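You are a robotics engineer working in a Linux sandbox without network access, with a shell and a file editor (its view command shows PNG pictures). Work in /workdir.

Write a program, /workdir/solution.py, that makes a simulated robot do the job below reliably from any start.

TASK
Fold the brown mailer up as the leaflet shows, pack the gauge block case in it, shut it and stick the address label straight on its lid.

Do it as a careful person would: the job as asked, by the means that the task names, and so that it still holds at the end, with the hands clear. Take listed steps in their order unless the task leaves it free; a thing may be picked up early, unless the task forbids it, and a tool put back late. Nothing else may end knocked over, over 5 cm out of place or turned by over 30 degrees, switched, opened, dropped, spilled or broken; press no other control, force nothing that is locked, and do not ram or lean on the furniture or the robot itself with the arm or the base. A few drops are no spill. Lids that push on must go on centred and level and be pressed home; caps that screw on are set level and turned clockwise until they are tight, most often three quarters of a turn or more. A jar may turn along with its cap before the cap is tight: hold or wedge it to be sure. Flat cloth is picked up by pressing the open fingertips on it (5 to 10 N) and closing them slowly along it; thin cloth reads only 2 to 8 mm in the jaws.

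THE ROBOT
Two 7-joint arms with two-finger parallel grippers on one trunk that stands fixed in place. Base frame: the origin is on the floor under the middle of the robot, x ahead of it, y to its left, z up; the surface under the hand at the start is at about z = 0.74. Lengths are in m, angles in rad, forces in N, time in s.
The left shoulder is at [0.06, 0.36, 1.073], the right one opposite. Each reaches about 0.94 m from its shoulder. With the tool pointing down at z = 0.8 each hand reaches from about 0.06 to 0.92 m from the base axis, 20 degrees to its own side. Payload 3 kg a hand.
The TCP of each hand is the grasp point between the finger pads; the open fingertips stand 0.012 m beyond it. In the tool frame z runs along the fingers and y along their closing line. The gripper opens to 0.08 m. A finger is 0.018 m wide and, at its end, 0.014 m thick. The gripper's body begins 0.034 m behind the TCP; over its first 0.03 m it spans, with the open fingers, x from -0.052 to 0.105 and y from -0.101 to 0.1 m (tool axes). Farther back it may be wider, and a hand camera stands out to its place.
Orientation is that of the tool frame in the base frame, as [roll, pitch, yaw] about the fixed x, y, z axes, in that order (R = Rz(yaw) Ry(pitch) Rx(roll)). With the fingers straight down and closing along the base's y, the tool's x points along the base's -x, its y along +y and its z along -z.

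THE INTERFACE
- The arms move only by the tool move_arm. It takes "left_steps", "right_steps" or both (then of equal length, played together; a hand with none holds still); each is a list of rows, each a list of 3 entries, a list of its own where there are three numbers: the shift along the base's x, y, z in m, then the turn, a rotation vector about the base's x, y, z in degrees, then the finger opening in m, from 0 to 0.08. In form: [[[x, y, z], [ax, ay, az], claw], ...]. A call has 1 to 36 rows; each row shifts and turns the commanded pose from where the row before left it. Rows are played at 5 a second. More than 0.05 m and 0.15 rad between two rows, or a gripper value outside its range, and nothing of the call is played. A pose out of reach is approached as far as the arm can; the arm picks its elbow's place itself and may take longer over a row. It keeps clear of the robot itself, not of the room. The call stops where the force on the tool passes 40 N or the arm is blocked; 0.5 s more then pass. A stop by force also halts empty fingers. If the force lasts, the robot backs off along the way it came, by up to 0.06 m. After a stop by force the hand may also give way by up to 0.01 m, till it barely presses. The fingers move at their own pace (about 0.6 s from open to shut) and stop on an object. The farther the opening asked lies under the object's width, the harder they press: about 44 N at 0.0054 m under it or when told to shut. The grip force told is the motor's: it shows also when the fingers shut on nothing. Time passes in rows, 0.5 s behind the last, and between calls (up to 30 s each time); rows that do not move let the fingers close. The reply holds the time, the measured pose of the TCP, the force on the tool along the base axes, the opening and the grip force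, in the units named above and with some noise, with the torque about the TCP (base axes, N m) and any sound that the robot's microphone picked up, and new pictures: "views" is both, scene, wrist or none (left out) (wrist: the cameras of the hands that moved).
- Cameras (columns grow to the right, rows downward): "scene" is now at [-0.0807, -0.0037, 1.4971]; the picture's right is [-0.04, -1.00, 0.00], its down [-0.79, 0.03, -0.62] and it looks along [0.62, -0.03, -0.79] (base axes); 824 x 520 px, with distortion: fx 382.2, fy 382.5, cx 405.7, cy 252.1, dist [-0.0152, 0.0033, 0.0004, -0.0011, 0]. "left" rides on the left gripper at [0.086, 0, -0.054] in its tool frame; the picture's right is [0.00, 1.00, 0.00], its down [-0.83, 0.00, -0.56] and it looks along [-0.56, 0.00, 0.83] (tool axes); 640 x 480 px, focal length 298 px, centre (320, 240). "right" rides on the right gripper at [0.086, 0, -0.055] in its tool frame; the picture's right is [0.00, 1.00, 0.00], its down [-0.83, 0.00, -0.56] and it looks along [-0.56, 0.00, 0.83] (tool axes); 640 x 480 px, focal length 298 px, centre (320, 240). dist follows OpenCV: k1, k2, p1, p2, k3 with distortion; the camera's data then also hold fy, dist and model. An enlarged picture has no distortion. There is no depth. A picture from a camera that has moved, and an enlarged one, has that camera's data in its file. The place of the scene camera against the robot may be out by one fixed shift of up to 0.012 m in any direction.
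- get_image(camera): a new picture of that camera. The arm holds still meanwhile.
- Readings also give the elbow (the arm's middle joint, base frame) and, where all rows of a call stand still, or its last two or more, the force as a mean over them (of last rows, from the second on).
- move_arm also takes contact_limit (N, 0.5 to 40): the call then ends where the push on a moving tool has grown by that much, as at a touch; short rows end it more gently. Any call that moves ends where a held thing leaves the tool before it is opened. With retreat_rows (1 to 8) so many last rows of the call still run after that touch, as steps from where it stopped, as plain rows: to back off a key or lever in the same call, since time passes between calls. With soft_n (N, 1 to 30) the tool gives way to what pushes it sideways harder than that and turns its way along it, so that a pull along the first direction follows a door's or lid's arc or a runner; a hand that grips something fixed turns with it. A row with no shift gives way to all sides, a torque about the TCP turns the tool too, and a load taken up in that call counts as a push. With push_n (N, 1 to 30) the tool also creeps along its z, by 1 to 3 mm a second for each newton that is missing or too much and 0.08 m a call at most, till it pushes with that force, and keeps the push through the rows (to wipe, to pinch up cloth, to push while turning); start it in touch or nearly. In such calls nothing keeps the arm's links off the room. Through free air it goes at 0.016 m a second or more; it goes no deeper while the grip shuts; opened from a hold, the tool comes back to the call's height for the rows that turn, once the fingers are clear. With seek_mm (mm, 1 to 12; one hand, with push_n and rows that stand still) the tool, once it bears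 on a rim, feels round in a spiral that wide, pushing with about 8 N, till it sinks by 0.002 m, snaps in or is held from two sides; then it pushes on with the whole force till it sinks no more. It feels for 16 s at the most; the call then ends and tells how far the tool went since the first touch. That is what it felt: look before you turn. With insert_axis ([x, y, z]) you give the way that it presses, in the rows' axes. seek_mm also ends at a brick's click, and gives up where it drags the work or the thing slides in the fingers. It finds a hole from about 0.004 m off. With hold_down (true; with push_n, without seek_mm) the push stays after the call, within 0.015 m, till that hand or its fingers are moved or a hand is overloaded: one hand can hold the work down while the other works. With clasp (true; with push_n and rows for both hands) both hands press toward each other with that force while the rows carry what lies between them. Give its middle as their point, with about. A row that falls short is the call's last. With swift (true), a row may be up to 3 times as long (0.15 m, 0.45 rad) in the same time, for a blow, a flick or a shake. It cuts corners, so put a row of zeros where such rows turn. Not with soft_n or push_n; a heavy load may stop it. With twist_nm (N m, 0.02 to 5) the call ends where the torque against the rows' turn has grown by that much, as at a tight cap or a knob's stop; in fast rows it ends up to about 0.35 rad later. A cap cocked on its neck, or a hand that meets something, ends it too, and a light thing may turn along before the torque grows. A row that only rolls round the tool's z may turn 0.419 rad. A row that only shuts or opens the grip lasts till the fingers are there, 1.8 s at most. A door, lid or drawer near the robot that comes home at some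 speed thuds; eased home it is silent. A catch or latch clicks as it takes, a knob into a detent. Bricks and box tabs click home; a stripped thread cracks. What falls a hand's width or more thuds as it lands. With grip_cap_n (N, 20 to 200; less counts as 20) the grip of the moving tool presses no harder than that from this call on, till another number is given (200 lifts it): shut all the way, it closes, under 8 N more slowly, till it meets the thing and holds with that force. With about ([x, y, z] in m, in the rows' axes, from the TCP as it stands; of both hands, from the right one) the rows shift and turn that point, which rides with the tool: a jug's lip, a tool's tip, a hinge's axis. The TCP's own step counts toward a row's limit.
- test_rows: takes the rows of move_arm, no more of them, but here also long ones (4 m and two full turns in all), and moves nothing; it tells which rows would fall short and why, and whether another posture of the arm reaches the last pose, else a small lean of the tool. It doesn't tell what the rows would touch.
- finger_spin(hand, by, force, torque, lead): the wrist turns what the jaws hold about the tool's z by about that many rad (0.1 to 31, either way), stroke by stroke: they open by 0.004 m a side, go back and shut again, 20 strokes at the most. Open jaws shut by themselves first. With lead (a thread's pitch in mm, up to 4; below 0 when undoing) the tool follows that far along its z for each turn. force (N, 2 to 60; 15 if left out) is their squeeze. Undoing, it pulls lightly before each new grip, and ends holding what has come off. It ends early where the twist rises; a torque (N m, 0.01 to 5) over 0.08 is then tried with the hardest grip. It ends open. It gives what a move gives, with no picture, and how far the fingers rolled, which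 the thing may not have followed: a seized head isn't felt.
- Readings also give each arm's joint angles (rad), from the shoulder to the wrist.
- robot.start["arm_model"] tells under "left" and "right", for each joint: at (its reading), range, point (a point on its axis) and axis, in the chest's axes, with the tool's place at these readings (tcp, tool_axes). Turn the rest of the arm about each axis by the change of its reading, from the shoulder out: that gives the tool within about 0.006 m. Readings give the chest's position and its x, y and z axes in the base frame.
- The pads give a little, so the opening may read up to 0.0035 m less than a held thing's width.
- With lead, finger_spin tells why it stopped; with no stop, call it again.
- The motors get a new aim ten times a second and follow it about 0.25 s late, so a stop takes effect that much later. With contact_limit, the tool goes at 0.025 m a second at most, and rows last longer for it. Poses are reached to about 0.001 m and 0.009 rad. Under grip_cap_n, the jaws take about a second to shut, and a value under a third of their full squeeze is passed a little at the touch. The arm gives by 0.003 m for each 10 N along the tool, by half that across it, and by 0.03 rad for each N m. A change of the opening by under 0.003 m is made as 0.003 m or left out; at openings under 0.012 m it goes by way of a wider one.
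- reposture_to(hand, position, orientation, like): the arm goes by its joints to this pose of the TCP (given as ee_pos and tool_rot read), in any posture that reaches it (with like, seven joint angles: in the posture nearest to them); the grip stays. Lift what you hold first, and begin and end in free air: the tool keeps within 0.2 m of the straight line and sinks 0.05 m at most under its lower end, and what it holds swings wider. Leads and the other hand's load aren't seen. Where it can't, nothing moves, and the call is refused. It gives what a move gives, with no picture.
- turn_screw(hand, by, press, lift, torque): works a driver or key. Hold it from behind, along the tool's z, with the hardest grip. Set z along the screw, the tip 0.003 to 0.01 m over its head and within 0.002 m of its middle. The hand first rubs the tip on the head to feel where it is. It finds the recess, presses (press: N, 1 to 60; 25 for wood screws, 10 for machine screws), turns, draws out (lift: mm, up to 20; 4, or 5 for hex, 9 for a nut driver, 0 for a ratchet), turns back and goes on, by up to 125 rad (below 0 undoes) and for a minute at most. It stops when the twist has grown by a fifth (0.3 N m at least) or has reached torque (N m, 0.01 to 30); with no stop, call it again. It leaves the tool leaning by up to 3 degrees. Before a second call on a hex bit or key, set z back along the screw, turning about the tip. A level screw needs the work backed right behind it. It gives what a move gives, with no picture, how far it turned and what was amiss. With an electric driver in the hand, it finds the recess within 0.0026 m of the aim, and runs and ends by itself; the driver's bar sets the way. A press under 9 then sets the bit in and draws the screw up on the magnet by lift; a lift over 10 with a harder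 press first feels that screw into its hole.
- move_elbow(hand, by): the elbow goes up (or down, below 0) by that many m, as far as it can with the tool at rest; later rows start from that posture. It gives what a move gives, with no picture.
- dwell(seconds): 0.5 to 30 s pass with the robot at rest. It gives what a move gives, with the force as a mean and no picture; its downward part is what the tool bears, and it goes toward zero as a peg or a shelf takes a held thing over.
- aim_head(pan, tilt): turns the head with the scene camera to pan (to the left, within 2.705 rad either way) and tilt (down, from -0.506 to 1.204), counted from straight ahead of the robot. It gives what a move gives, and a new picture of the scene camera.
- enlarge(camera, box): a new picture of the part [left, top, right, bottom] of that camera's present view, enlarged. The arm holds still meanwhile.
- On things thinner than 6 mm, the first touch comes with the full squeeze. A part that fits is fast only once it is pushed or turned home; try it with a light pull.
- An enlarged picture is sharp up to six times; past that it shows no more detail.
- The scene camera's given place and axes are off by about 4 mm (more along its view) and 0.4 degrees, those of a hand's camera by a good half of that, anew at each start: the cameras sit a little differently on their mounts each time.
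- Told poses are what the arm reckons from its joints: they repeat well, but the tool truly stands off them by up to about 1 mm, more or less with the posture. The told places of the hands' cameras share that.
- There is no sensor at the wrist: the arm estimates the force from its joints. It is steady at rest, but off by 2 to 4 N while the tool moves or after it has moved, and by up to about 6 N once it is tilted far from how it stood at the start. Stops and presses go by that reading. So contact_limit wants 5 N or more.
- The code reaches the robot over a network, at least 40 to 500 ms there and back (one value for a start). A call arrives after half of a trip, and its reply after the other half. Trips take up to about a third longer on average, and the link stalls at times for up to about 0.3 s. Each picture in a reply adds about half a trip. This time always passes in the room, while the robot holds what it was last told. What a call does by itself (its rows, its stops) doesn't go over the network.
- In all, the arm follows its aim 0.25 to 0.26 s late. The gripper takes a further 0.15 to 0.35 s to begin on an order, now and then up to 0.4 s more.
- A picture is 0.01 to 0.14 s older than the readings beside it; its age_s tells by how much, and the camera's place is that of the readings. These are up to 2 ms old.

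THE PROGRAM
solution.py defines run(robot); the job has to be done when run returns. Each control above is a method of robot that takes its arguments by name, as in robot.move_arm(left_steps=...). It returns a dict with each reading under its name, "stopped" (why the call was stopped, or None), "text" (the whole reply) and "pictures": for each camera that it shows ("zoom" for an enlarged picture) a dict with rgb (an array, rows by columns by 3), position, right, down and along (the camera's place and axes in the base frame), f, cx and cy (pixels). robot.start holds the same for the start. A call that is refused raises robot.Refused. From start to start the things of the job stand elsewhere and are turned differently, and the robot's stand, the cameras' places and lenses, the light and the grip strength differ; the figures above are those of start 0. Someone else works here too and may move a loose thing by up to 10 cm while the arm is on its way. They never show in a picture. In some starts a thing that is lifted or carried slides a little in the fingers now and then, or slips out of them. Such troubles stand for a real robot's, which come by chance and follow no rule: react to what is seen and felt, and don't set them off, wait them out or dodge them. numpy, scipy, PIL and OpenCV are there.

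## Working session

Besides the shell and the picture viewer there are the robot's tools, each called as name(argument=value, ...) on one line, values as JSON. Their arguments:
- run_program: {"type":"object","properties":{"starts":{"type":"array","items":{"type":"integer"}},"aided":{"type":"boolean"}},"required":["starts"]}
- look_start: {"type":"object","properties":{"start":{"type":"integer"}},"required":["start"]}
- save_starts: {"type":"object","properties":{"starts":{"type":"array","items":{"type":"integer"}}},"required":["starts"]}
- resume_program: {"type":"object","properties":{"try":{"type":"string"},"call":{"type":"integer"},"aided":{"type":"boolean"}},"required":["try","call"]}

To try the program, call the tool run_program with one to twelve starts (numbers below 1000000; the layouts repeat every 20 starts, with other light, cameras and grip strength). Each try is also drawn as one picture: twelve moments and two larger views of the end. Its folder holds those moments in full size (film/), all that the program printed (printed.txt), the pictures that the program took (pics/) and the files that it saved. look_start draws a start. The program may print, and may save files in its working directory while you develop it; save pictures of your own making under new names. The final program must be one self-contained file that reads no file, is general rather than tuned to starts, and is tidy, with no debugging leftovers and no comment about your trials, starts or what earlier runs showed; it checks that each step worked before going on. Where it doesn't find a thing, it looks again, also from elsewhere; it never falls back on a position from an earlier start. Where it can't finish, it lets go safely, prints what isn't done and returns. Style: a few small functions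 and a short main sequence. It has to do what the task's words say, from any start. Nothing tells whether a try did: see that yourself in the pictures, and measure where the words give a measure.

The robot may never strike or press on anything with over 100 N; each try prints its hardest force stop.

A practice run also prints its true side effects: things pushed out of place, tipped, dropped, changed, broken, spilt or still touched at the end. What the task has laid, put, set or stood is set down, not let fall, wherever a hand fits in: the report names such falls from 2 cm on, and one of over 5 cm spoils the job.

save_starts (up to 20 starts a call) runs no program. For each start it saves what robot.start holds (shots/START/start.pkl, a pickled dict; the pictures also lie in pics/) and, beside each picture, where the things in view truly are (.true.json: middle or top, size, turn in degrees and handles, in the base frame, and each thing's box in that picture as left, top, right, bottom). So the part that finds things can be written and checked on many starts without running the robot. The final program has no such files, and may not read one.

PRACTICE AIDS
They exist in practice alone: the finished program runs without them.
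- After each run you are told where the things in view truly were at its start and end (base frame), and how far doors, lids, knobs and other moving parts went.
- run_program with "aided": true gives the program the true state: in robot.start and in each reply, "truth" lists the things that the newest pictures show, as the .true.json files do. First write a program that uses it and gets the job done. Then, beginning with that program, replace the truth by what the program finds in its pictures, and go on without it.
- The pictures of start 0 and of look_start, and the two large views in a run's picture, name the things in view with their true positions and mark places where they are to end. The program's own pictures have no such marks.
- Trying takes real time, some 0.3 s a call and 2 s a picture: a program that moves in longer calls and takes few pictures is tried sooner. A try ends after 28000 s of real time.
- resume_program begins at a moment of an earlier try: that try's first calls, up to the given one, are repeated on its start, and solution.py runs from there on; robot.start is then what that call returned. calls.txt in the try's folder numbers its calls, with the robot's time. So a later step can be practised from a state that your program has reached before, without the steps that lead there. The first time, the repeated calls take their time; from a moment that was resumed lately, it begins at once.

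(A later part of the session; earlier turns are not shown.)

```bash
cd /workdir; cat dev/geo.py; cat dev/arm.py; cat dev/mont.py; cat dev/rect.py; cat dev/list.py; python3 dev/list.py
```

```text
import numpy as np, cv2, itertools
from scipy.spatial import ConvexHull
from scipy.spatial.transform import Rotation as Rot
def Rz(d): return Rot.from_euler('z',d,degrees=True)
def Ry(d): return Rot.from_euler('y',d,degrees=True)
def Rx(d): return Rot.from_euler('x',d,degrees=True)
DOWN=Rot.from_euler('xyz',[np.pi,0,np.pi])
def uniq(D):
    out=[]
    for d in D:
        d=d/np.linalg.norm(d)
        if all(abs(d@o)<0.995 for o in out): out.append(d)
    return np.array(out)
class P:
    def __init__(s,name,V,N=None,E=None,F=None):
        s.name=name; s.V=np.array(V,float)
        if N is None:
            h=ConvexHull(s.V); N=uniq(h.equations[:,:3]); E=[]; F=h.simplices
            for i,nb in enumerate(h.neighbors):
                for j in nb:
                    c=np.cross(h.equations[i,:3],h.equations[j,:3])
                    if np.linalg.norm(c)>1e-3: E.append(c)
            E=uniq(E)
        s.N,s.E,s.F=N,E,F; s.lo=s.V.min(0); s.hi=s.V.max(0)
    def tf(s,M,t): return P(s.name,s.V@M.T+t,s.N@M.T,s.E@M.T,s.F)
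def gap(A,B,far=25):
    g=max((A.lo-B.hi).max(),(B.lo-A.hi).max())
    if g>far: return g
    C=np.cross(A.E[:,None],B.E[None]).reshape(-1,3); n=np.linalg.norm(C,axis=1); C=C[n>1e-4]/n[n>1e-4,None]
    D=np.r_[A.N,B.N,C]; a=A.V@D.T; b=B.V@D.T
    return max(g,np.maximum(a.min(0)-b.max(0),b.min(0)-a.max(0)).max())
def loft(name,*sec): return P(name,[(x,y,z) for z,xs,ys in sec for x in xs for y in ys])
def ring(r,z): return [(r*np.cos(a),r*np.sin(a),z) for a in np.arange(8)*np.pi/4]
FING=[[loft('tip'+n,(12,(-9,9),(0,13.8*s)),(-9,(-9,9),(0,14.5*s))),loft('fin'+n,(-9,(-9,9),(3*s,14.5*s)),(-25,(-10.5,10.5),(10*s,26*s)),(-35,(-10.5,10.5),(10*s,26*s)))] for s,n in((1,'+'),(-1,'-'))]
BODY=[loft('body',(-34.5,(-15,15),(-92,92)),(-48,(-21,21),(-101,101)),(-100,(-24,24),(-98,98))),
 loft('mid',(-36,(-16,16),(-30,30)),(-90,(-32,32),(-30,30)),(-100,(-32,32),(-30,30))),
 loft('black',(-45,(-52,-28),(-18,18)),(-87,(-52,-28),(-18,18))),
 P('cam',[(x,y,z) for x,z in((76,-62),(94,-49),(112,-73),(94,-86)) for y in(-20,20)]),
 P('brk',[(x,y,z) for x,z in((28,-90),(32,-102),(80,-70),(85,-81)) for y in(-8,8)]),
 P('l7',ring(47,-105)+ring(47,-260)),loft('pilot',(-120,(-25,25),(-90,0)),(-160,(-25,25),(-90,0)))]
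def hand(p,R,w):
    M=R.as_matrix(); p=np.array(p,float)
    return [f.tf(M,p+M[:,1]*s*w/2) for s,fs in zip((1,-1),FING) for f in fs]+[b.tf(M,p) for b in BODY]
def tool(cam,lean=(0,0)):
    a=np.radians(lean[0]); return Rot.from_rotvec(np.radians(lean[1])*np.array([-np.sin(a),np.cos(a),0]))*Rz(cam-180)*DOWN
def prism(n,pts): return P(n,[(x,y,z) for x,y in pts for z in(0,2.5)])
def sym(pts): return pts+[(-x,y) for x,y in pts]
def symy(pts): return pts+[(x,-y) for x,y in pts]
TREE={'B':(None,None,None,prism('B',sym(symy([(87,51.5)])))),
 'FW':('B',(0,-52.5),(-1,0),prism('FW',sym([(86,-53),(86,-101.5)]))),
 'BW':('B',(0,52.5),(1,0),prism('BW',sym([(86,53),(86,101)]))),
 'L':('BW',(0,101.3),(1,0),prism('L',sym([(78,102),(78,203)]))),
 'TF':('L',(0,203),(1,0),prism('TF',sym([(73,203),(73,225),(66,241),(52,247)])))}
for s,n in((1,'R'),(-1,'L')):
    m=lambda pts:[(s*x,y) for x,y in pts]; ear=[(85,55.5),(130,55.5),(134,59.5),(134,84),(109,98.5),(85,100)]
    TREE[n+'BE']=('BW',(85*s,0),(0,-s),prism(n+'BE',m(ear))); TREE[n+'FE']=('FW',(85*s,0),(0,-s),prism(n+'FE',[(x,-y) for x,y in m(ear)]))
    TREE[n+'OW']=('B',(88*s,0),(0,-s),prism(n+'OW',m(symy([(88,54.2),(137.3,54.2)]))))
    TREE[n+'WT']=(n+'OW',(137.3*s,0),(0,-s),prism(n+'WT',m(symy([(137.3,50.5),(144,50.5)]))))
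    TREE[n+'IW']=(n+'WT',(144*s,0),(0,-s),prism(n+'IW',m(symy([(144,50),(192,47)]))))
    TREE[n+'LW']=('L',(77*s,0),(0,-s),prism(n+'LW',m([(77,105),(89,109),(97,115),(104,123),(112,136),(117.5,148),(117.5,184),(77,197.5)])))
def frames(**a):
    T={}
    for k,(par,piv,ax,_) in TREE.items():
        if par is None: T[k]=(np.eye(3),np.zeros(3)); continue
        M=Rot.from_rotvec(np.radians(a.get(k,0))*np.array([*ax,0])).as_matrix(); c=np.array([*piv,1.25]); M0,t0=T[par]
        T[k]=(M0@M,M0@(c-M@c)+t0)
    return T
def card(**a): return [TREE[k][3].tf(*t) for k,t in frames(**a).items()]
TABLE=loft('table',(0,(-900,900),(-900,900)),(-200,(-900,900),(-900,900)))
def clear(A,B,lim=8,skip=()):
    out=[(round(g,1),a.name,b.name) for a in A for b in B if not any(a.name.startswith(x) and b.name.startswith(y) for x,y in skip) for g in [gap(a,b)] if g<lim]
    return sorted(out)
def draw(groups,az=-60,el=30,S=1.6,size=(600,520),c=(0,20,70)):
    a,e=np.radians([az,el]); v=np.array([np.cos(a)*np.cos(e),np.sin(a)*np.cos(e),np.sin(e)]); r=np.array([-np.sin(a),np.cos(a),0]); u=np.cross(v,r)
    W,H=size; im=np.full((H,W,3),255,np.uint8); zb=np.full((H,W),-1e9); yy,xx=np.mgrid[:H,:W]
    for parts,col in groups:
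        for p in parts:
            Q=np.c_[W/2+S*(p.V-c)@r,H/2-S*(p.V-c)@u,p.V@v]
            for f in p.F:
                t=Q[f]; n=np.cross(t[1]-t[0],t[2]-t[0])
                if abs(n[2])<1e-6: continue
                m=np.zeros((H,W),np.uint8); cv2.fillConvexPoly(m,np.round(t[:,:2]).astype(int),1); m=m>0
                z=np.clip(t[0,2]-(n[0]*(xx[m]-t[0,0])+n[1]*(yy[m]-t[0,1]))/n[2],t[:,2].min(),t[:,2].max()); k=z>zb[m]
                nn=np.cross(p.V[f[1]]-p.V[f[0]],p.V[f[2]]-p.V[f[0]]); nn/=np.linalg.norm(nn)
                zb[yy[m][k],xx[m][k]]=z[k]; im[yy[m][k],xx[m][k]]=np.array(col)*(0.5+0.5*abs(nn@np.array([.3,-.5,.81])))
    return im
CARD,LC,RC=(110,170,220),(255,170,150),(150,230,150)
import numpy as np,pickle
from scipy.spatial.transform import Rotation as Rot
AM=pickle.load(open('/workdir/shots/0/start.pkl','rb'))['arm_model']; CH=np.array([0,0,1.073])
def fk(h,q):
    m=AM[h]; M=np.eye(3); t=np.zeros(3); P=[];A=[]
    for i in range(7):
        p=M@m['point'][i]+t; a=M@m['axis'][i]; a/=np.linalg.norm(a); P.append(p+CH); A.append(a)
        R=Rot.from_rotvec(a*(q[i]-m['at'][i])).as_matrix(); M=R@M; t=R@(t-p)+p
    return M@m['tcp']+t+CH,M@np.array(m['tool_axes']).T,np.array(P),np.array(A)
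def jac(h,q):
    p,M,P,A=fk(h,q); return np.r_[np.cross(A,p-P).T,A.T]
if __name__=='__main__':
    np.set_printoptions(precision=3,suppress=True,linewidth=150)
    for h,q in(('left',[-0.012, 0.944, 0.775, 1.841, -0.476, 1.014, -2.292]),('right',[0.452, 0.382, 0.293, 2.573, -0.489, 0.229, 1.342])):
        p,M,P,A=fk(h,q); print(p);print(M);print(np.c_[P,A])
import sys,glob,cv2,numpy as np,os
def mont(files,out,cols=None,w=None):
    ims=[cv2.imread(f) for f in files]
    n=len(ims); cols=cols or (1 if n==1 else 2 if n<=4 else 3 if n<=9 else 4)
    w=w or min(824,1800//cols)
    ims=[cv2.resize(i,(w,int(i.shape[0]*w/i.shape[1])),interpolation=cv2.INTER_AREA) for i in ims]
    h=max(i.shape[0] for i in ims)
    W=np.zeros((h*((n+cols-1)//cols),w*cols,3),np.uint8)
    for k,(i,f) in enumerate(zip(ims,files)):
        cv2.putText(i,os.path.basename(f)[:-4],(3,14),0,0.5,(0,0,255),1,cv2.LINE_AA)
        W[k//cols*h:k//cols*h+i.shape[0],k%cols*w:k%cols*w+w]=i
    cv2.imwrite(out,W)
if __name__=='__main__':
    # mont.py run pattern [from to] [cols] [w]
    run=sys.argv[1]
    d=sorted(glob.glob('/workdir/runs/*'),key=os.path.getmtime)[-1] if run=='last' else glob.glob(f'/workdir/runs/{int(run):03d}_*')[0]
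    f=sorted(glob.glob(f'{d}/pics/*{sys.argv[2]}*.png'))
    if len(sys.argv)>4: f=[x for x in f if int(sys.argv[3])<=int(os.path.basename(x).split('_')[0])<=int(sys.argv[4])]
    mont(f,'/workdir/dev/m.png',*map(int,sys.argv[5:])); print(d,len(f))
import cv2,json,numpy as np,glob
def load(f):
    c=json.load(open(f[:-4]+'.json')); c['rgb']=cv2.imread(f)[:,:,::-1].copy(); return c
def proj(c,P):
    d=P-np.array(c['position']); z=d@np.array(c['along'])
    x=d@np.array(c['right'])/z; y=d@np.array(c['down'])/z
    if 'dist' in c:
        k1,k2,p1,p2,k3=c['dist']; r=x*x+y*y; g=1+k1*r+k2*r*r+k3*r**3
        x,y=x*g+2*p1*x*y+p2*(r+2*x*x),y*g+p1*(r+2*y*y)+2*p2*x*y
    return np.stack([c['cx']+c['f']*x,c['cy']+c.get('fy',c['f'])*y],-1)
if __name__=='__main__':
    a=np.radians(-104); ex=np.array([np.cos(a),np.sin(a),0]); ey=np.array([-np.sin(a),np.cos(a),0])
    X,Y=np.meshgrid(np.arange(-0.21,0.21,0.00025),np.arange(0.26,-0.12,-0.00025))
    P=np.array([0.465,-0.039,0.7425])+X[...,None]*ex+Y[...,None]*ey
    out=np.zeros(X.shape+(3,),np.uint8)
    for f in ['runs/003_start0/pics/001_right.png']+sorted(glob.glob('runs/003_start0/pics/00[2-8]_zoom.png')):
        c=load(f); u=proj(c,P).astype(np.float32)-0.5
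        im=cv2.remap(c['rgb'],u[...,0],u[...,1],cv2.INTER_CUBIC); m=(u[...,0]>3)&(u[...,0]<636)&(u[...,1]>3)&(u[...,1]<476)
        out[m]=im[m]
    cv2.imwrite('dev/blank_raw.png',out[:,:,::-1])
    for x in range(-200,210,20):
        cv2.line(out,((x+210)*4,0),((x+210)*4,2000),(0,0,255),1); cv2.putText(out,str(x),((x+210)*4+2,14),0,0.5,(255,0,0),1)
    for y in range(-100,260,20):
        cv2.line(out,(0,(260-y)*4),(2000,(260-y)*4),(0,0,255),1); cv2.putText(out,str(y),(2,(260-y)*4-2),0,0.5,(255,0,0),1)
    cv2.imwrite('dev/blank.png',out[:,:,::-1])
import json,glob,pickle
for s in range(20):
    T={}
    for c in ['scene','left','right']:
        for t in json.load(open(f'shots/{s}/pics/000_{c}.true.json'))['things']:
            T[t['name']]=t
    print('---',s)
    for k,t in T.items():
        if 'moves' in t: continue
        print('  ',k,t.get('centre',t.get('top')),t['size'],t['yaw'])
d=pickle.load(open('shots/0/start.pkl','rb'))
for k,v in d.items():
    if k!='pictures': print(k,v)
--- 0
   brown mailer [0.465, -0.039, 0.741] [0.176, 0.105, 0.003] -104.0
   gauge block case [0.558, -0.265, 0.752] [0.135, 0.052, 0.024] -106.0
   brown mailer inside [0.469, -0.04, 0.743] [0.132, 0.078] -104.0
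   address label [0.559, 0.198, 0.815] [0.06, 0.08, 0.0] -59.0
   label feeder [0.596, 0.221, 0.777] [0.12, 0.118, 0.075] -59.0
   small round plug gauge [0.48, -0.407, 0.786] [0.023, 0.023, 0.082] -90.0
--- 1
   brown mailer [0.543, -0.071, 0.741] [0.176, 0.105, 0.003] -87.0
   gauge block case [0.679, -0.288, 0.752] [0.135, 0.052, 0.024] -70.0
   brown mailer inside [0.547, -0.071, 0.743] [0.132, 0.078] -87.0
   address label [0.659, 0.144, 0.815] [0.06, 0.08, 0.0] -92.0
   label feeder [0.702, 0.142, 0.777] [0.12, 0.118, 0.075] -92.0
   square plug gauge [0.524, -0.457, 0.786] [0.023, 0.023, 0.082] -90.0
   small round plug gauge [0.58, -0.457, 0.786] [0.023, 0.023, 0.082] -90.0
--- 2
   brown mailer [0.54, -0.135, 0.741] [0.176, 0.105, 0.003] -63.0
   gauge block case [0.811, -0.262, 0.752] [0.135, 0.052, 0.024] 168.0
   brown mailer inside [0.544, -0.133, 0.743] [0.132, 0.078] -63.0
   address label [0.688, 0.26, 0.815] [0.06, 0.08, 0.0] -79.0
   square plug gauge [0.524, -0.357, 0.786] [0.023, 0.023, 0.082] -90.0
   small round plug gauge [0.58, -0.357, 0.786] [0.023, 0.023, 0.082] -90.0
   triangle plug gauge [0.636, -0.357, 0.786] [0.023, 0.023, 0.082] -90.0
--- 3
   brown mailer [0.439, 0.055, 0.741] [0.176, 0.105, 0.003] -91.0
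   gauge block case [0.638, -0.16, 0.752] [0.135, 0.052, 0.024] 154.0
   brown mailer inside [0.443, 0.054, 0.743] [0.132, 0.078] -91.0
   address label [0.587, 0.318, 0.815] [0.06, 0.08, 0.0] -95.0
   label feeder [0.629, 0.314, 0.777] [0.12, 0.118, 0.075] -95.0
   triangle plug gauge [0.536, -0.357, 0.786] [0.023, 0.023, 0.082] -90.0
   small round plug gauge [0.48, -0.357, 0.786] [0.023, 0.023, 0.082] -90.0
   large round plug gauge [0.592, -0.357, 0.786] [0.023, 0.023, 0.082] -90.0
   square plug gauge [0.424, -0.357, 0.786] [0.023, 0.023, 0.082] -90.0
--- 4
   brown mailer [0.485, -0.147, 0.741] [0.176, 0.105, 0.003] -93.0
   gauge block case [0.61, -0.372, 0.752] [0.135, 0.052, 0.024] 55.0
   brown mailer inside [0.489, -0.147, 0.743] [0.132, 0.078] -93.0
   address label [0.649, 0.134, 0.815] [0.06, 0.08, 0.0] -103.0
   label feeder [0.691, 0.125, 0.777] [0.12, 0.118, 0.075] -103.0
   square plug gauge [0.474, -0.507, 0.786] [0.023, 0.023, 0.082] -90.0
--- 5
   brown mailer [0.49, -0.062, 0.741] [0.176, 0.105, 0.003] -137.0
   gauge block case [0.575, -0.328, 0.752] [0.135, 0.052, 0.024] 11.0
   brown mailer inside [0.493, -0.065, 0.743] [0.132, 0.078] -137.0
   address label [0.639, 0.133, 0.815] [0.06, 0.08, 0.0] -96.0
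--- 6
   brown mailer [0.375, -0.031, 0.741] [0.176, 0.105, 0.003] -121.0
   gauge block case [0.52, -0.303, 0.752] [0.135, 0.052, 0.024] 168.0
   brown mailer inside [0.378, -0.033, 0.743] [0.132, 0.078] -121.0
   address label [0.526, 0.205, 0.815] [0.06, 0.08, 0.0] -95.0
   label feeder [0.569, 0.201, 0.777] [0.12, 0.118, 0.075] -95.0
   mailer leaflet [0.764, -0.027, 0.873] [0.42, 0.193, 0.265] -88.0
   triangle plug gauge [0.486, -0.457, 0.786] [0.023, 0.023, 0.082] -90.0
--- 7
   brown mailer [0.562, -0.181, 0.741] [0.176, 0.105, 0.003] -77.0
   gauge block case [0.733, -0.317, 0.752] [0.135, 0.052, 0.024] 11.0
   brown mailer inside [0.566, -0.18, 0.743] [0.132, 0.078] -77.0
   address label [0.686, 0.148, 0.815] [0.06, 0.08, 0.0] -104.0
   label feeder [0.728, 0.138, 0.777] [0.12, 0.118, 0.075] -104.0
   square plug gauge [0.524, -0.507, 0.786] [0.023, 0.023, 0.082] -90.0
   small round plug gauge [0.58, -0.507, 0.786] [0.023, 0.023, 0.082] -90.0
--- 8
   brown mailer [0.374, -0.068, 0.741] [0.176, 0.105, 0.003] -80.0
   gauge block case [0.532, -0.291, 0.752] [0.135, 0.052, 0.024] -147.0
   brown mailer inside [0.378, -0.068, 0.743] [0.132, 0.078] -80.0
   address label [0.497, 0.179, 0.815] [0.06, 0.08, 0.0] -92.0
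   label feeder [0.54, 0.178, 0.777] [0.12, 0.118, 0.075] -92.0
   mailer leaflet [0.81, -0.011, 0.873] [0.42, 0.193, 0.265] -90.0
   large round plug gauge [0.542, -0.457, 0.786] [0.023, 0.023, 0.082] -90.0
   triangle plug gauge [0.486, -0.457, 0.786] [0.023, 0.023, 0.082] -90.0
   small round plug gauge [0.43, -0.457, 0.786] [0.023, 0.023, 0.082] -90.0
   gauge holder [0.458, -0.457, 0.748] [0.05, 0.224, 0.016] -90.0
   square plug gauge [0.374, -0.457, 0.786] [0.023, 0.023, 0.082] -90.0
--- 9
   brown mailer [0.529, -0.085, 0.741] [0.176, 0.105, 0.003] -100.0
   gauge block case [0.665, -0.314, 0.752] [0.135, 0.052, 0.024] -58.0
   brown mailer inside [0.533, -0.085, 0.743] [0.132, 0.078] -100.0
   address label [0.628, 0.197, 0.815] [0.06, 0.08, 0.0] -92.0
   label feeder [0.671, 0.196, 0.777] [0.12, 0.118, 0.075] -92.0
   square plug gauge [0.524, -0.457, 0.786] [0.023, 0.023, 0.082] -90.0
   small round plug gauge [0.58, -0.457, 0.786] [0.023, 0.023, 0.082] -90.0
   triangle plug gauge [0.636, -0.457, 0.786] [0.023, 0.023, 0.082] -90.0
--- 10
   brown mailer [0.404, 0.087, 0.741] [0.176, 0.105, 0.003] -114.0
   gauge block case [0.518, -0.189, 0.752] [0.135, 0.052, 0.024] 150.0
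   brown mailer inside [0.408, 0.086, 0.743] [0.132, 0.078] -114.0
   address label [0.54, 0.242, 0.815] [0.06, 0.08, 0.0] -74.0
   triangle plug gauge [0.486, -0.357, 0.786] [0.023, 0.023, 0.082] -90.0
   small round plug gauge [0.43, -0.357, 0.786] [0.023, 0.023, 0.082] -90.0
   large round plug gauge [0.542, -0.357, 0.786] [0.023, 0.023, 0.082] -90.0
   square plug gauge [0.374, -0.357, 0.786] [0.023, 0.023, 0.082] -90.0
   gauge holder [0.458, -0.357, 0.748] [0.05, 0.224, 0.016] -90.0
   label feeder [0.581, 0.255, 0.777] [0.12, 0.118, 0.075] -74.0
--- 11
   brown mailer [0.491, -0.011, 0.741] [0.176, 0.105, 0.003] 74.0
   gauge block case [0.521, -0.216, 0.752] [0.135, 0.052, 0.024] 39.0
   brown mailer inside [0.487, -0.01, 0.743] [0.132, 0.078] 74.0
   address label [0.581, 0.273, 0.815] [0.06, 0.08, 0.0] -62.0
   label feeder [0.619, 0.294, 0.777] [0.12, 0.118, 0.075] -62.0
   large round plug gauge [0.592, -0.357, 0.786] [0.023, 0.023, 0.082] -90.0
   triangle plug gauge [0.536, -0.357, 0.786] [0.023, 0.023, 0.082] -90.0
   small round plug gauge [0.48, -0.357, 0.786] [0.023, 0.023, 0.082] -90.0
   gauge holder [0.508, -0.357, 0.748] [0.05, 0.224, 0.016] -90.0
   square plug gauge [0.424, -0.357, 0.786] [0.023, 0.023, 0.082] -90.0
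--- 12
   brown mailer [0.544, -0.041, 0.741] [0.176, 0.105, 0.003] -113.0
   gauge block case [0.662, -0.272, 0.752] [0.135, 0.052, 0.024] 170.0
   brown mailer inside [0.548, -0.042, 0.743] [0.132, 0.078] -113.0
   address label [0.707, 0.174, 0.815] [0.06, 0.08, 0.0] -107.0
   square plug gauge [0.524, -0.407, 0.786] [0.023, 0.023, 0.082] -90.0
   small round plug gauge [0.58, -0.407, 0.786] [0.023, 0.023, 0.082] -90.0
   label feeder [0.749, 0.161, 0.777] [0.12, 0.118, 0.075] -107.0
   triangle plug gauge [0.636, -0.407, 0.786] [0.023, 0.023, 0.082] -90.0
--- 13
   brown mailer [0.394, 0.046, 0.741] [0.176, 0.105, 0.003] -91.0
   gauge block case [0.594, -0.193, 0.752] [0.135, 0.052, 0.024] -79.0
   brown mailer inside [0.398, 0.046, 0.743] [0.132, 0.078] -91.0
   address label [0.494, 0.316, 0.815] [0.06, 0.08, 0.0] -90.0
   label feeder [0.537, 0.316, 0.777] [0.12, 0.118, 0.075] -90.0
   large round plug gauge [0.542, -0.307, 0.786] [0.023, 0.023, 0.082] -90.0
   triangle plug gauge [0.486, -0.307, 0.786] [0.023, 0.023, 0.082] -90.0
   small round plug gauge [0.43, -0.307, 0.786] [0.023, 0.023, 0.082] -90.0
   gauge holder [0.458, -0.307, 0.748] [0.05, 0.224, 0.016] -90.0
   square plug gauge [0.374, -0.307, 0.786] [0.023, 0.023, 0.082] -90.0
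--- 14
   brown mailer [0.388, -0.163, 0.741] [0.176, 0.105, 0.003] -94.0
   gauge block case [0.67, -0.329, 0.752] [0.135, 0.052, 0.024] 71.0
   brown mailer inside [0.392, -0.163, 0.743] [0.132, 0.078] -94.0
   address label [0.556, 0.138, 0.815] [0.06, 0.08, 0.0] -88.0
   small round plug gauge [0.48, -0.507, 0.786] [0.023, 0.023, 0.082] -90.0
   square plug gauge [0.424, -0.507, 0.786] [0.023, 0.023, 0.082] -90.0
   triangle plug gauge [0.536, -0.507, 0.786] [0.023, 0.023, 0.082] -90.0
   label feeder [0.599, 0.139, 0.777] [0.12, 0.118, 0.075] -88.0
   large round plug gauge [0.592, -0.507, 0.786] [0.023, 0.023, 0.082] -90.0
   gauge holder [0.508, -0.507, 0.748] [0.05, 0.224, 0.016] -90.0
--- 15
   brown mailer [0.492, 0.034, 0.741] [0.176, 0.105, 0.003] -128.0
   gauge block case [0.609, -0.285, 0.752] [0.135, 0.052, 0.024] -30.0
   brown mailer inside [0.495, 0.032, 0.743] [0.132, 0.078] -128.0
   address label [0.659, 0.164, 0.815] [0.06, 0.08, 0.0] -76.0
   square plug gauge [0.474, -0.407, 0.786] [0.023, 0.023, 0.082] -90.0
   small round plug gauge [0.53, -0.407, 0.786] [0.023, 0.023, 0.082] -90.0
   triangle plug gauge [0.586, -0.407, 0.786] [0.023, 0.023, 0.082] -90.0
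   gauge holder [0.558, -0.407, 0.748] [0.05, 0.224, 0.016] -90.0
   large round plug gauge [0.642, -0.407, 0.786] [0.023, 0.023, 0.082] -90.0
   label feeder [0.701, 0.174, 0.777] [0.12, 0.118, 0.075] -76.0
--- 16
   brown mailer [0.436, 0.104, 0.741] [0.176, 0.105, 0.003] -100.0
   gauge block case [0.6, -0.144, 0.752] [0.135, 0.052, 0.024] 31.0
   brown mailer inside [0.439, 0.103, 0.743] [0.132, 0.078] -100.0
   address label [0.577, 0.335, 0.815] [0.06, 0.08, 0.0] -95.0
   label feeder [0.62, 0.331, 0.777] [0.12, 0.118, 0.075] -95.0
   large round plug gauge [0.592, -0.307, 0.786] [0.023, 0.023, 0.082] -90.0
   triangle plug gauge [0.536, -0.307, 0.786] [0.023, 0.023, 0.082] -90.0
   small round plug gauge [0.48, -0.307, 0.786] [0.023, 0.023, 0.082] -90.0
--- 17
   brown mailer [0.42, -0.059, 0.741] [0.176, 0.105, 0.003] -81.0
   gauge block case [0.599, -0.235, 0.752] [0.135, 0.052, 0.024] 111.0
   brown mailer inside [0.424, -0.058, 0.743] [0.132, 0.078] -81.0
   address label [0.492, 0.256, 0.815] [0.06, 0.08, 0.0] -119.0
   triangle plug gauge [0.536, -0.407, 0.786] [0.023, 0.023, 0.082] -90.0
   small round plug gauge [0.48, -0.407, 0.786] [0.023, 0.023, 0.082] -90.0
   large round plug gauge [0.592, -0.407, 0.786] [0.023, 0.023, 0.082] -90.0
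   square plug gauge [0.424, -0.407, 0.786] [0.023, 0.023, 0.082] -90.0
   label feeder [0.53, 0.235, 0.777] [0.12, 0.118, 0.075] -119.0
   gauge holder [0.508, -0.407, 0.748] [0.05, 0.224, 0.016] -90.0
--- 18
   brown mailer [0.489, 0.065, 0.741] [0.176, 0.105, 0.003] 126.0
   gauge block case [0.59, -0.266, 0.752] [0.135, 0.052, 0.024] -172.0
   brown mailer inside [0.486, 0.062, 0.743] [0.132, 0.078] 126.0
   address label [0.541, 0.257, 0.815] [0.06, 0.08, 0.0] -79.0
   label feeder [0.583, 0.265, 0.777] [0.12, 0.118, 0.075] -79.0
   triangle plug gauge [0.586, -0.357, 0.786] [0.023, 0.023, 0.082] -90.0
   small round plug gauge [0.53, -0.357, 0.786] [0.023, 0.023, 0.082] -90.0
   large round plug gauge [0.642, -0.357, 0.786] [0.023, 0.023, 0.082] -90.0
   square plug gauge [0.474, -0.357, 0.786] [0.023, 0.023, 0.082] -90.0
   gauge holder [0.558, -0.357, 0.748] [0.05, 0.224, 0.016] -90.0
--- 19
   brown mailer [0.547, 0.027, 0.741] [0.176, 0.105, 0.003] -100.0
   gauge block case [0.643, -0.216, 0.752] [0.135, 0.052, 0.024] -71.0
   brown mailer inside [0.551, 0.027, 0.743] [0.132, 0.078] -100.0
   address label [0.662, 0.23, 0.815] [0.06, 0.08, 0.0] -68.0
   label feeder [0.702, 0.246, 0.777] [0.12, 0.118, 0.075] -68.0
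   small round plug gauge [0.58, -0.357, 0.786] [0.023, 0.023, 0.082] -90.0
   triangle plug gauge [0.636, -0.357, 0.786] [0.023, 0.023, 0.082] -90.0
   square plug gauge [0.524, -0.357, 0.786] [0.023, 0.023, 0.082] -90.0
   large round plug gauge [0.692, -0.357, 0.786] [0.023, 0.023, 0.082] -90.0
stopped None
text clock: 0.0
left_ee_pos: [0.5495, 0.2155, 1.0258]
left_tool_rot: [3.141, 0.0, 3.141]
left_contact_force: [0.0, 0.0, 0.0]
left_moment: [0.0, 0.0, 0.0]
left_gripper_width: 0.08
left_finger_force: 0.0
left_joint angles: [0.199, -0.059, 0.087, 2.262, 0.007, 0.937, 0.283]
left_elbow: [0.121, 0.34, 1.3932]
right_ee_pos: [0.4731, -0.2004, 1.0472]
right_tool_rot: [3.141, -0.002, 3.141]
right_contact_force: [0.0, 0.0, 0.0]
right_moment: [0.0, 0.0, 0.0]
right_gripper_width: 0.08
right_finger_force: 0.0
right_joint angles: [0.208, -0.29, 0.154, 2.447, 0.054, 0.983, 0.328]
right_elbow: [0.046, -0.3499, 1.399]
chest position: [0.0001, 0.0, 1.073]
chest axes: [[1.0, 0.0004, 0.0], [-0.0004, 1.0, 0.0], [0.0, 0.0, 1.0]]
head pan, tilt: [-0.044, 0.906]
clock 0.0
left_ee_pos [0.5495, 0.2155, 1.0258]
left_tool_rot [3.141, 0.0, 3.141]
left_contact_force [0.0, 0.0, 0.0]
left_moment [0.0, 0.0, 0.0]
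left_gripper_width 0.08
left_finger_force 0.0
left_joint angles [0.199, -0.059, 0.087, 2.262, 0.007, 0.937, 0.283]
left_elbow [0.121, 0.34, 1.3932]
right_ee_pos [0.4731, -0.2004, 1.0472]
right_tool_rot [3.141, -0.002, 3.141]
right_contact_force [0.0, 0.0, 0.0]
right_moment [0.0, 0.0, 0.0]
right_gripper_width 0.08
right_finger_force 0.0
right_joint angles [0.208, -0.29, 0.154, 2.447, 0.054, 0.983, 0.328]
right_elbow [0.046, -0.3499, 1.399]
chest position [0.0001, 0.0, 1.073]
chest axes [[1.0, 0.0004, 0.0], [-0.0004, 1.0, 0.0], [0.0, 0.0, 1.0]]
head pan, tilt [-0.044, 0.906]
arm_model {'left': {'at': [0.19879, -0.05899, 0.08762, 2.26247, 0.00628, 0.93724, 0.28205], 'range': [[-2.86234, 2.86234], [-1.72788, 1.72788], [-2.86234, 2.86234], [0.10472, 3.03687], [-2.86234, 2.86234], [-0.57596, 3.12414], [-3.64774, 2.07694]], 'point': [[0.06, 0.36, 0.0], [0.06, 0.36, 0.0], [0.0417, 0.3637, 0.3155], [0.1207, 0.3404, 0.3203], [0.4648, 0.24, 0.1597], [0.4648, 0.24, 0.1597], [0.5494, 0.2155, 0.0527]], 'axis': [[0.0, 0.0, -1.0], [0.1974, 0.9803, 0.0], [0.0578, -0.0116, -0.9983], [0.2823, 0.9593, 0.0052], [-0.7744, 0.2247, 0.5915], [0.2787, 0.9604, 0.0001], [-0.0006, 0.0001, 1.0]], 'slides': [False, False, False, False, False, False, False], 'tcp': [0.5494, 0.2155, -0.0473], 'tool_axes': [[-1.0, 0.0004, -0.0006], [0.0004, 1.0, -0.0001], [0.0006, -0.0001, -1.0]]}, 'right': {'at': [0.20839, -0.28938, 0.15446, 2.44625, 0.05341, 0.98314, 0.32795], 'range': [[-2.86234, 2.86234], [-1.72788, 1.72788], [-2.86234, 2.86234], [0.10472, 3.03687], [-2.86234, 2.86234], [-0.57596, 3.12414], [-3.64774, 2.07694]], 'point': [[0.06, -0.36, 0.0], [0.06, -0.36, 0.0], [-0.0282, -0.3787, 0.3029], [0.0456, -0.3501, 0.3261], [0.3899, -0.2286, 0.1814], [0.3899, -0.2286, 0.1814], [0.4732, -0.2004, 0.0743]], 'axis':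 [[0.0, 0.0, 1.0], [-0.2069, 0.9784, 0.0], [-0.2792, -0.059, 0.9584], [-0.3486, 0.9362, -0.0439], [0.7876, 0.2672, -0.5553], [-0.321, 0.9471, 0.0006], [-0.0012, 0.0002, -1.0]], 'slides': [False, False, False, False, False, False, False], 'tcp': [0.473, -0.2004, -0.0257], 'tool_axes': [[-1.0, 0.0012, 0.0012], [0.0012, 1.0, 0.0002], [-0.0012, 0.0002, -1.0]]}}
```

View /workdir/start0/pics/000_scene.png

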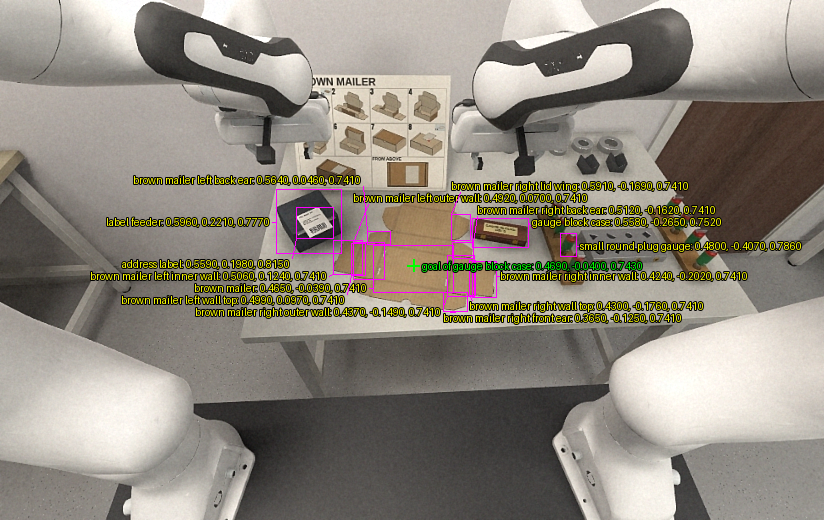

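```bash
cd /workdir; ls runs; ls runs/002_start0/pics | head -40; ls runs/003_start0/pics | head -40
```

```text
002_start0
003_start0
004_start0
005_start0
006_start0
007_start0
008_start0
009_start0
010_start0
011_start0
012_start0
013_start0
014_start0
015_start0
016_start0
017_start0
018_start0
019_start0
020_start0
021_start0
022_start0
023_start0
024_start0
000_left.json
000_left.png
000_right.json
000_right.png
000_scene.json
000_scene.png
002_right.json
002_right.png
002_scene.json
002_scene.png
003_zoom.json
003_zoom.png
004_zoom.json
004_zoom.png
005_zoom.json
005_zoom.png
006_zoom.json
006_zoom.png
007_zoom.json
007_zoom.png
008_zoom.json
008_zoom.png
009_zoom.json
009_zoom.png
010_zoom.json
010_zoom.png
011_zoom.json
011_zoom.png
000_left.json
000_left.png
000_right.json
000_right.png
000_scene.json
000_scene.png
001_left.json
001_left.png
001_right.json
001_right.png
002_zoom.json
002_zoom.png
003_zoom.json
003_zoom.png
004_zoom.json
004_zoom.png
005_zoom.json
005_zoom.png
006_zoom.json
006_zoom.png
008_zoom.json
008_zoom.png
009_zoom.json
009_zoom.png
011_left.json
011_left.png
011_right.json
011_right.png
011_scene.json
011_scene.png
013_zoom.json
013_zoom.png
014_zoom.json
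014_zoom.png
017_zoom.json
017_zoom.png
018_zoom.json
018_zoom.png
020_zoom.json
020_zoom.png
```

View /workdir/dev/blank_raw.png

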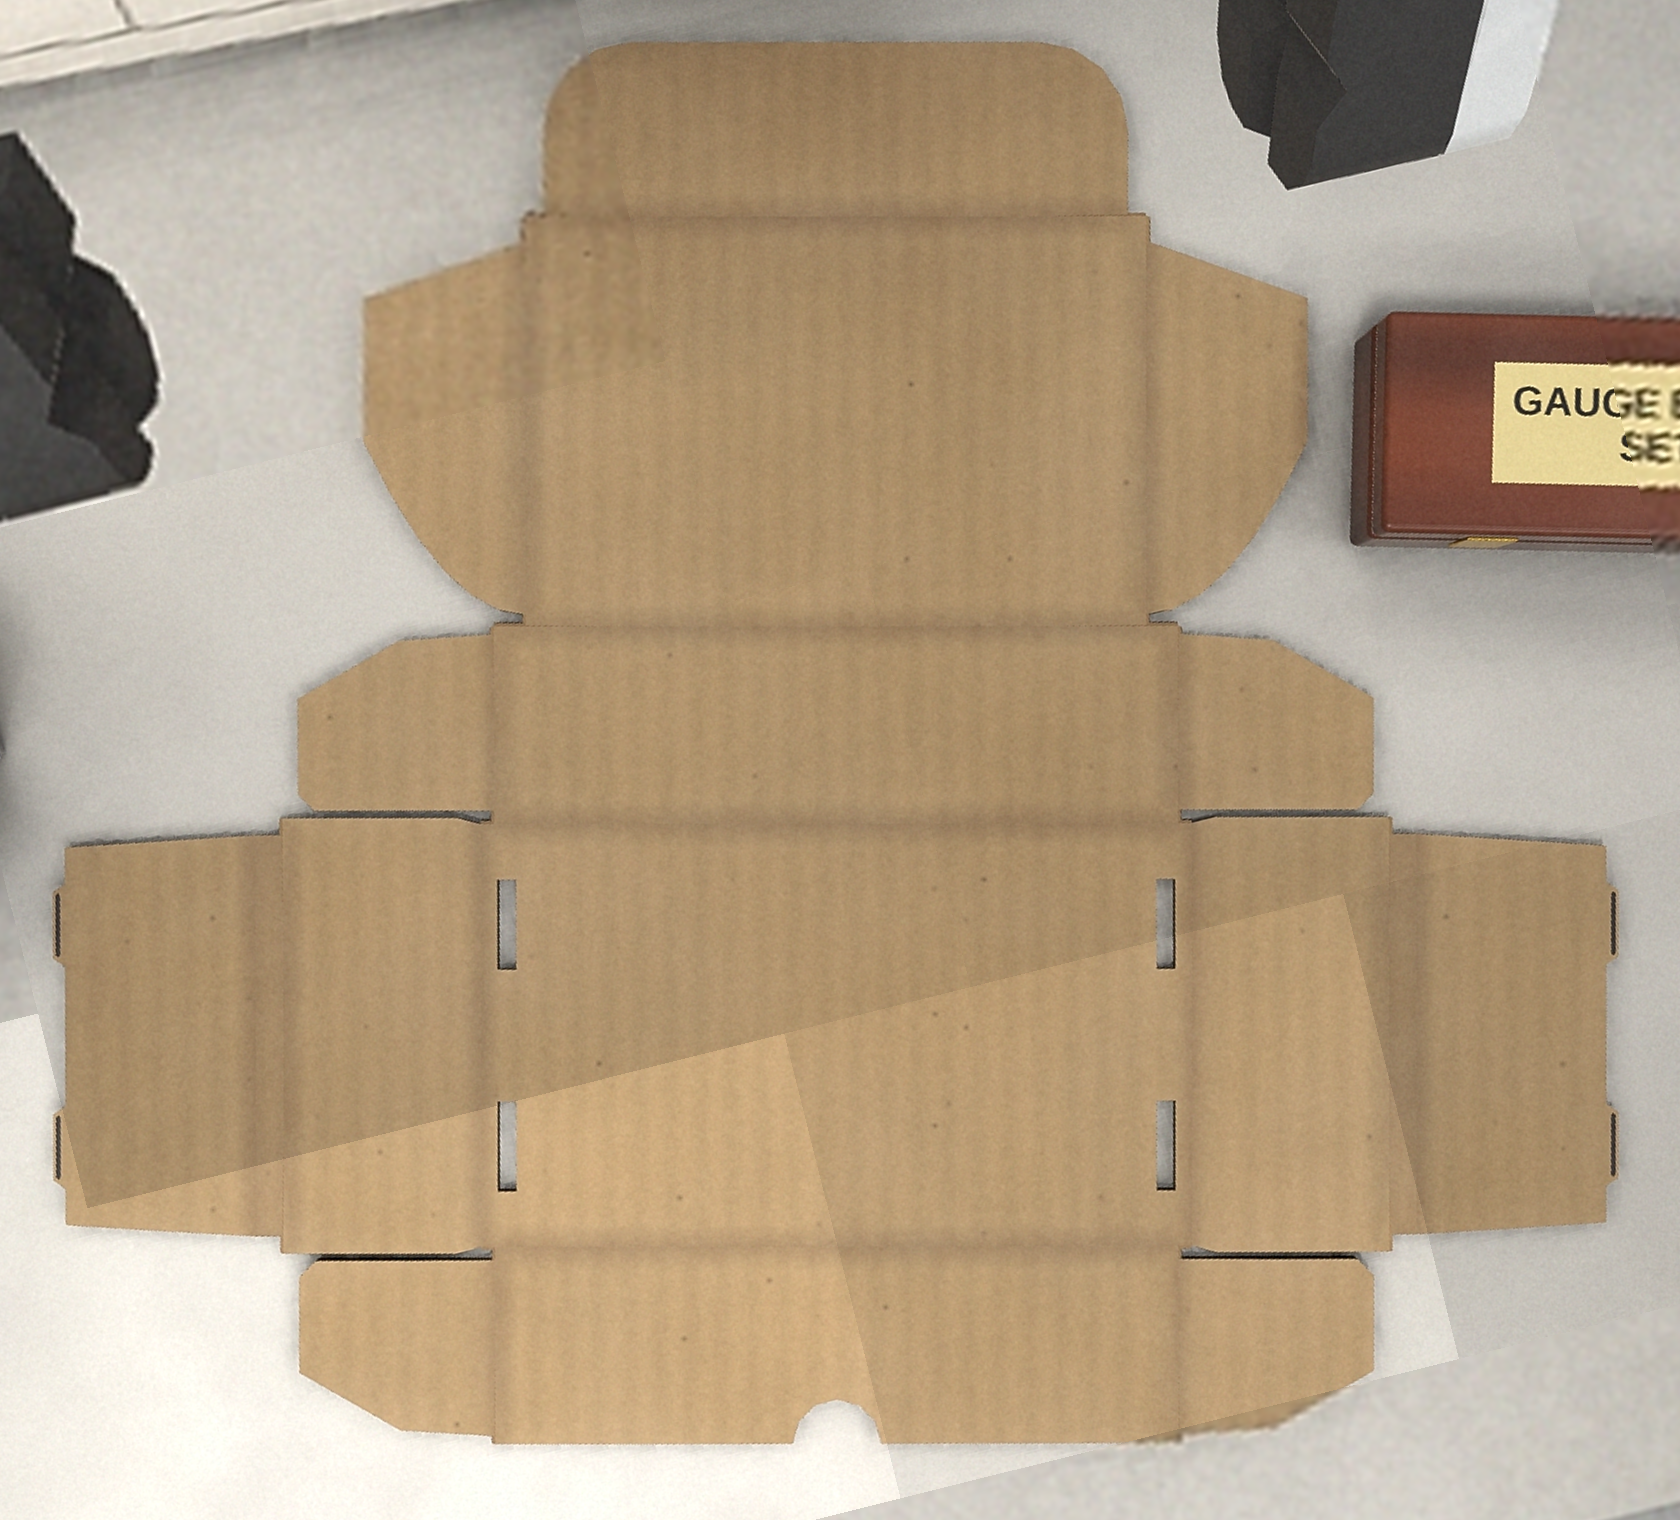

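```bash
cd /workdir; python3 dev/mont.py 2 zoom 3 11 3 520
```

```text
/workdir/runs/002_start0 9
```

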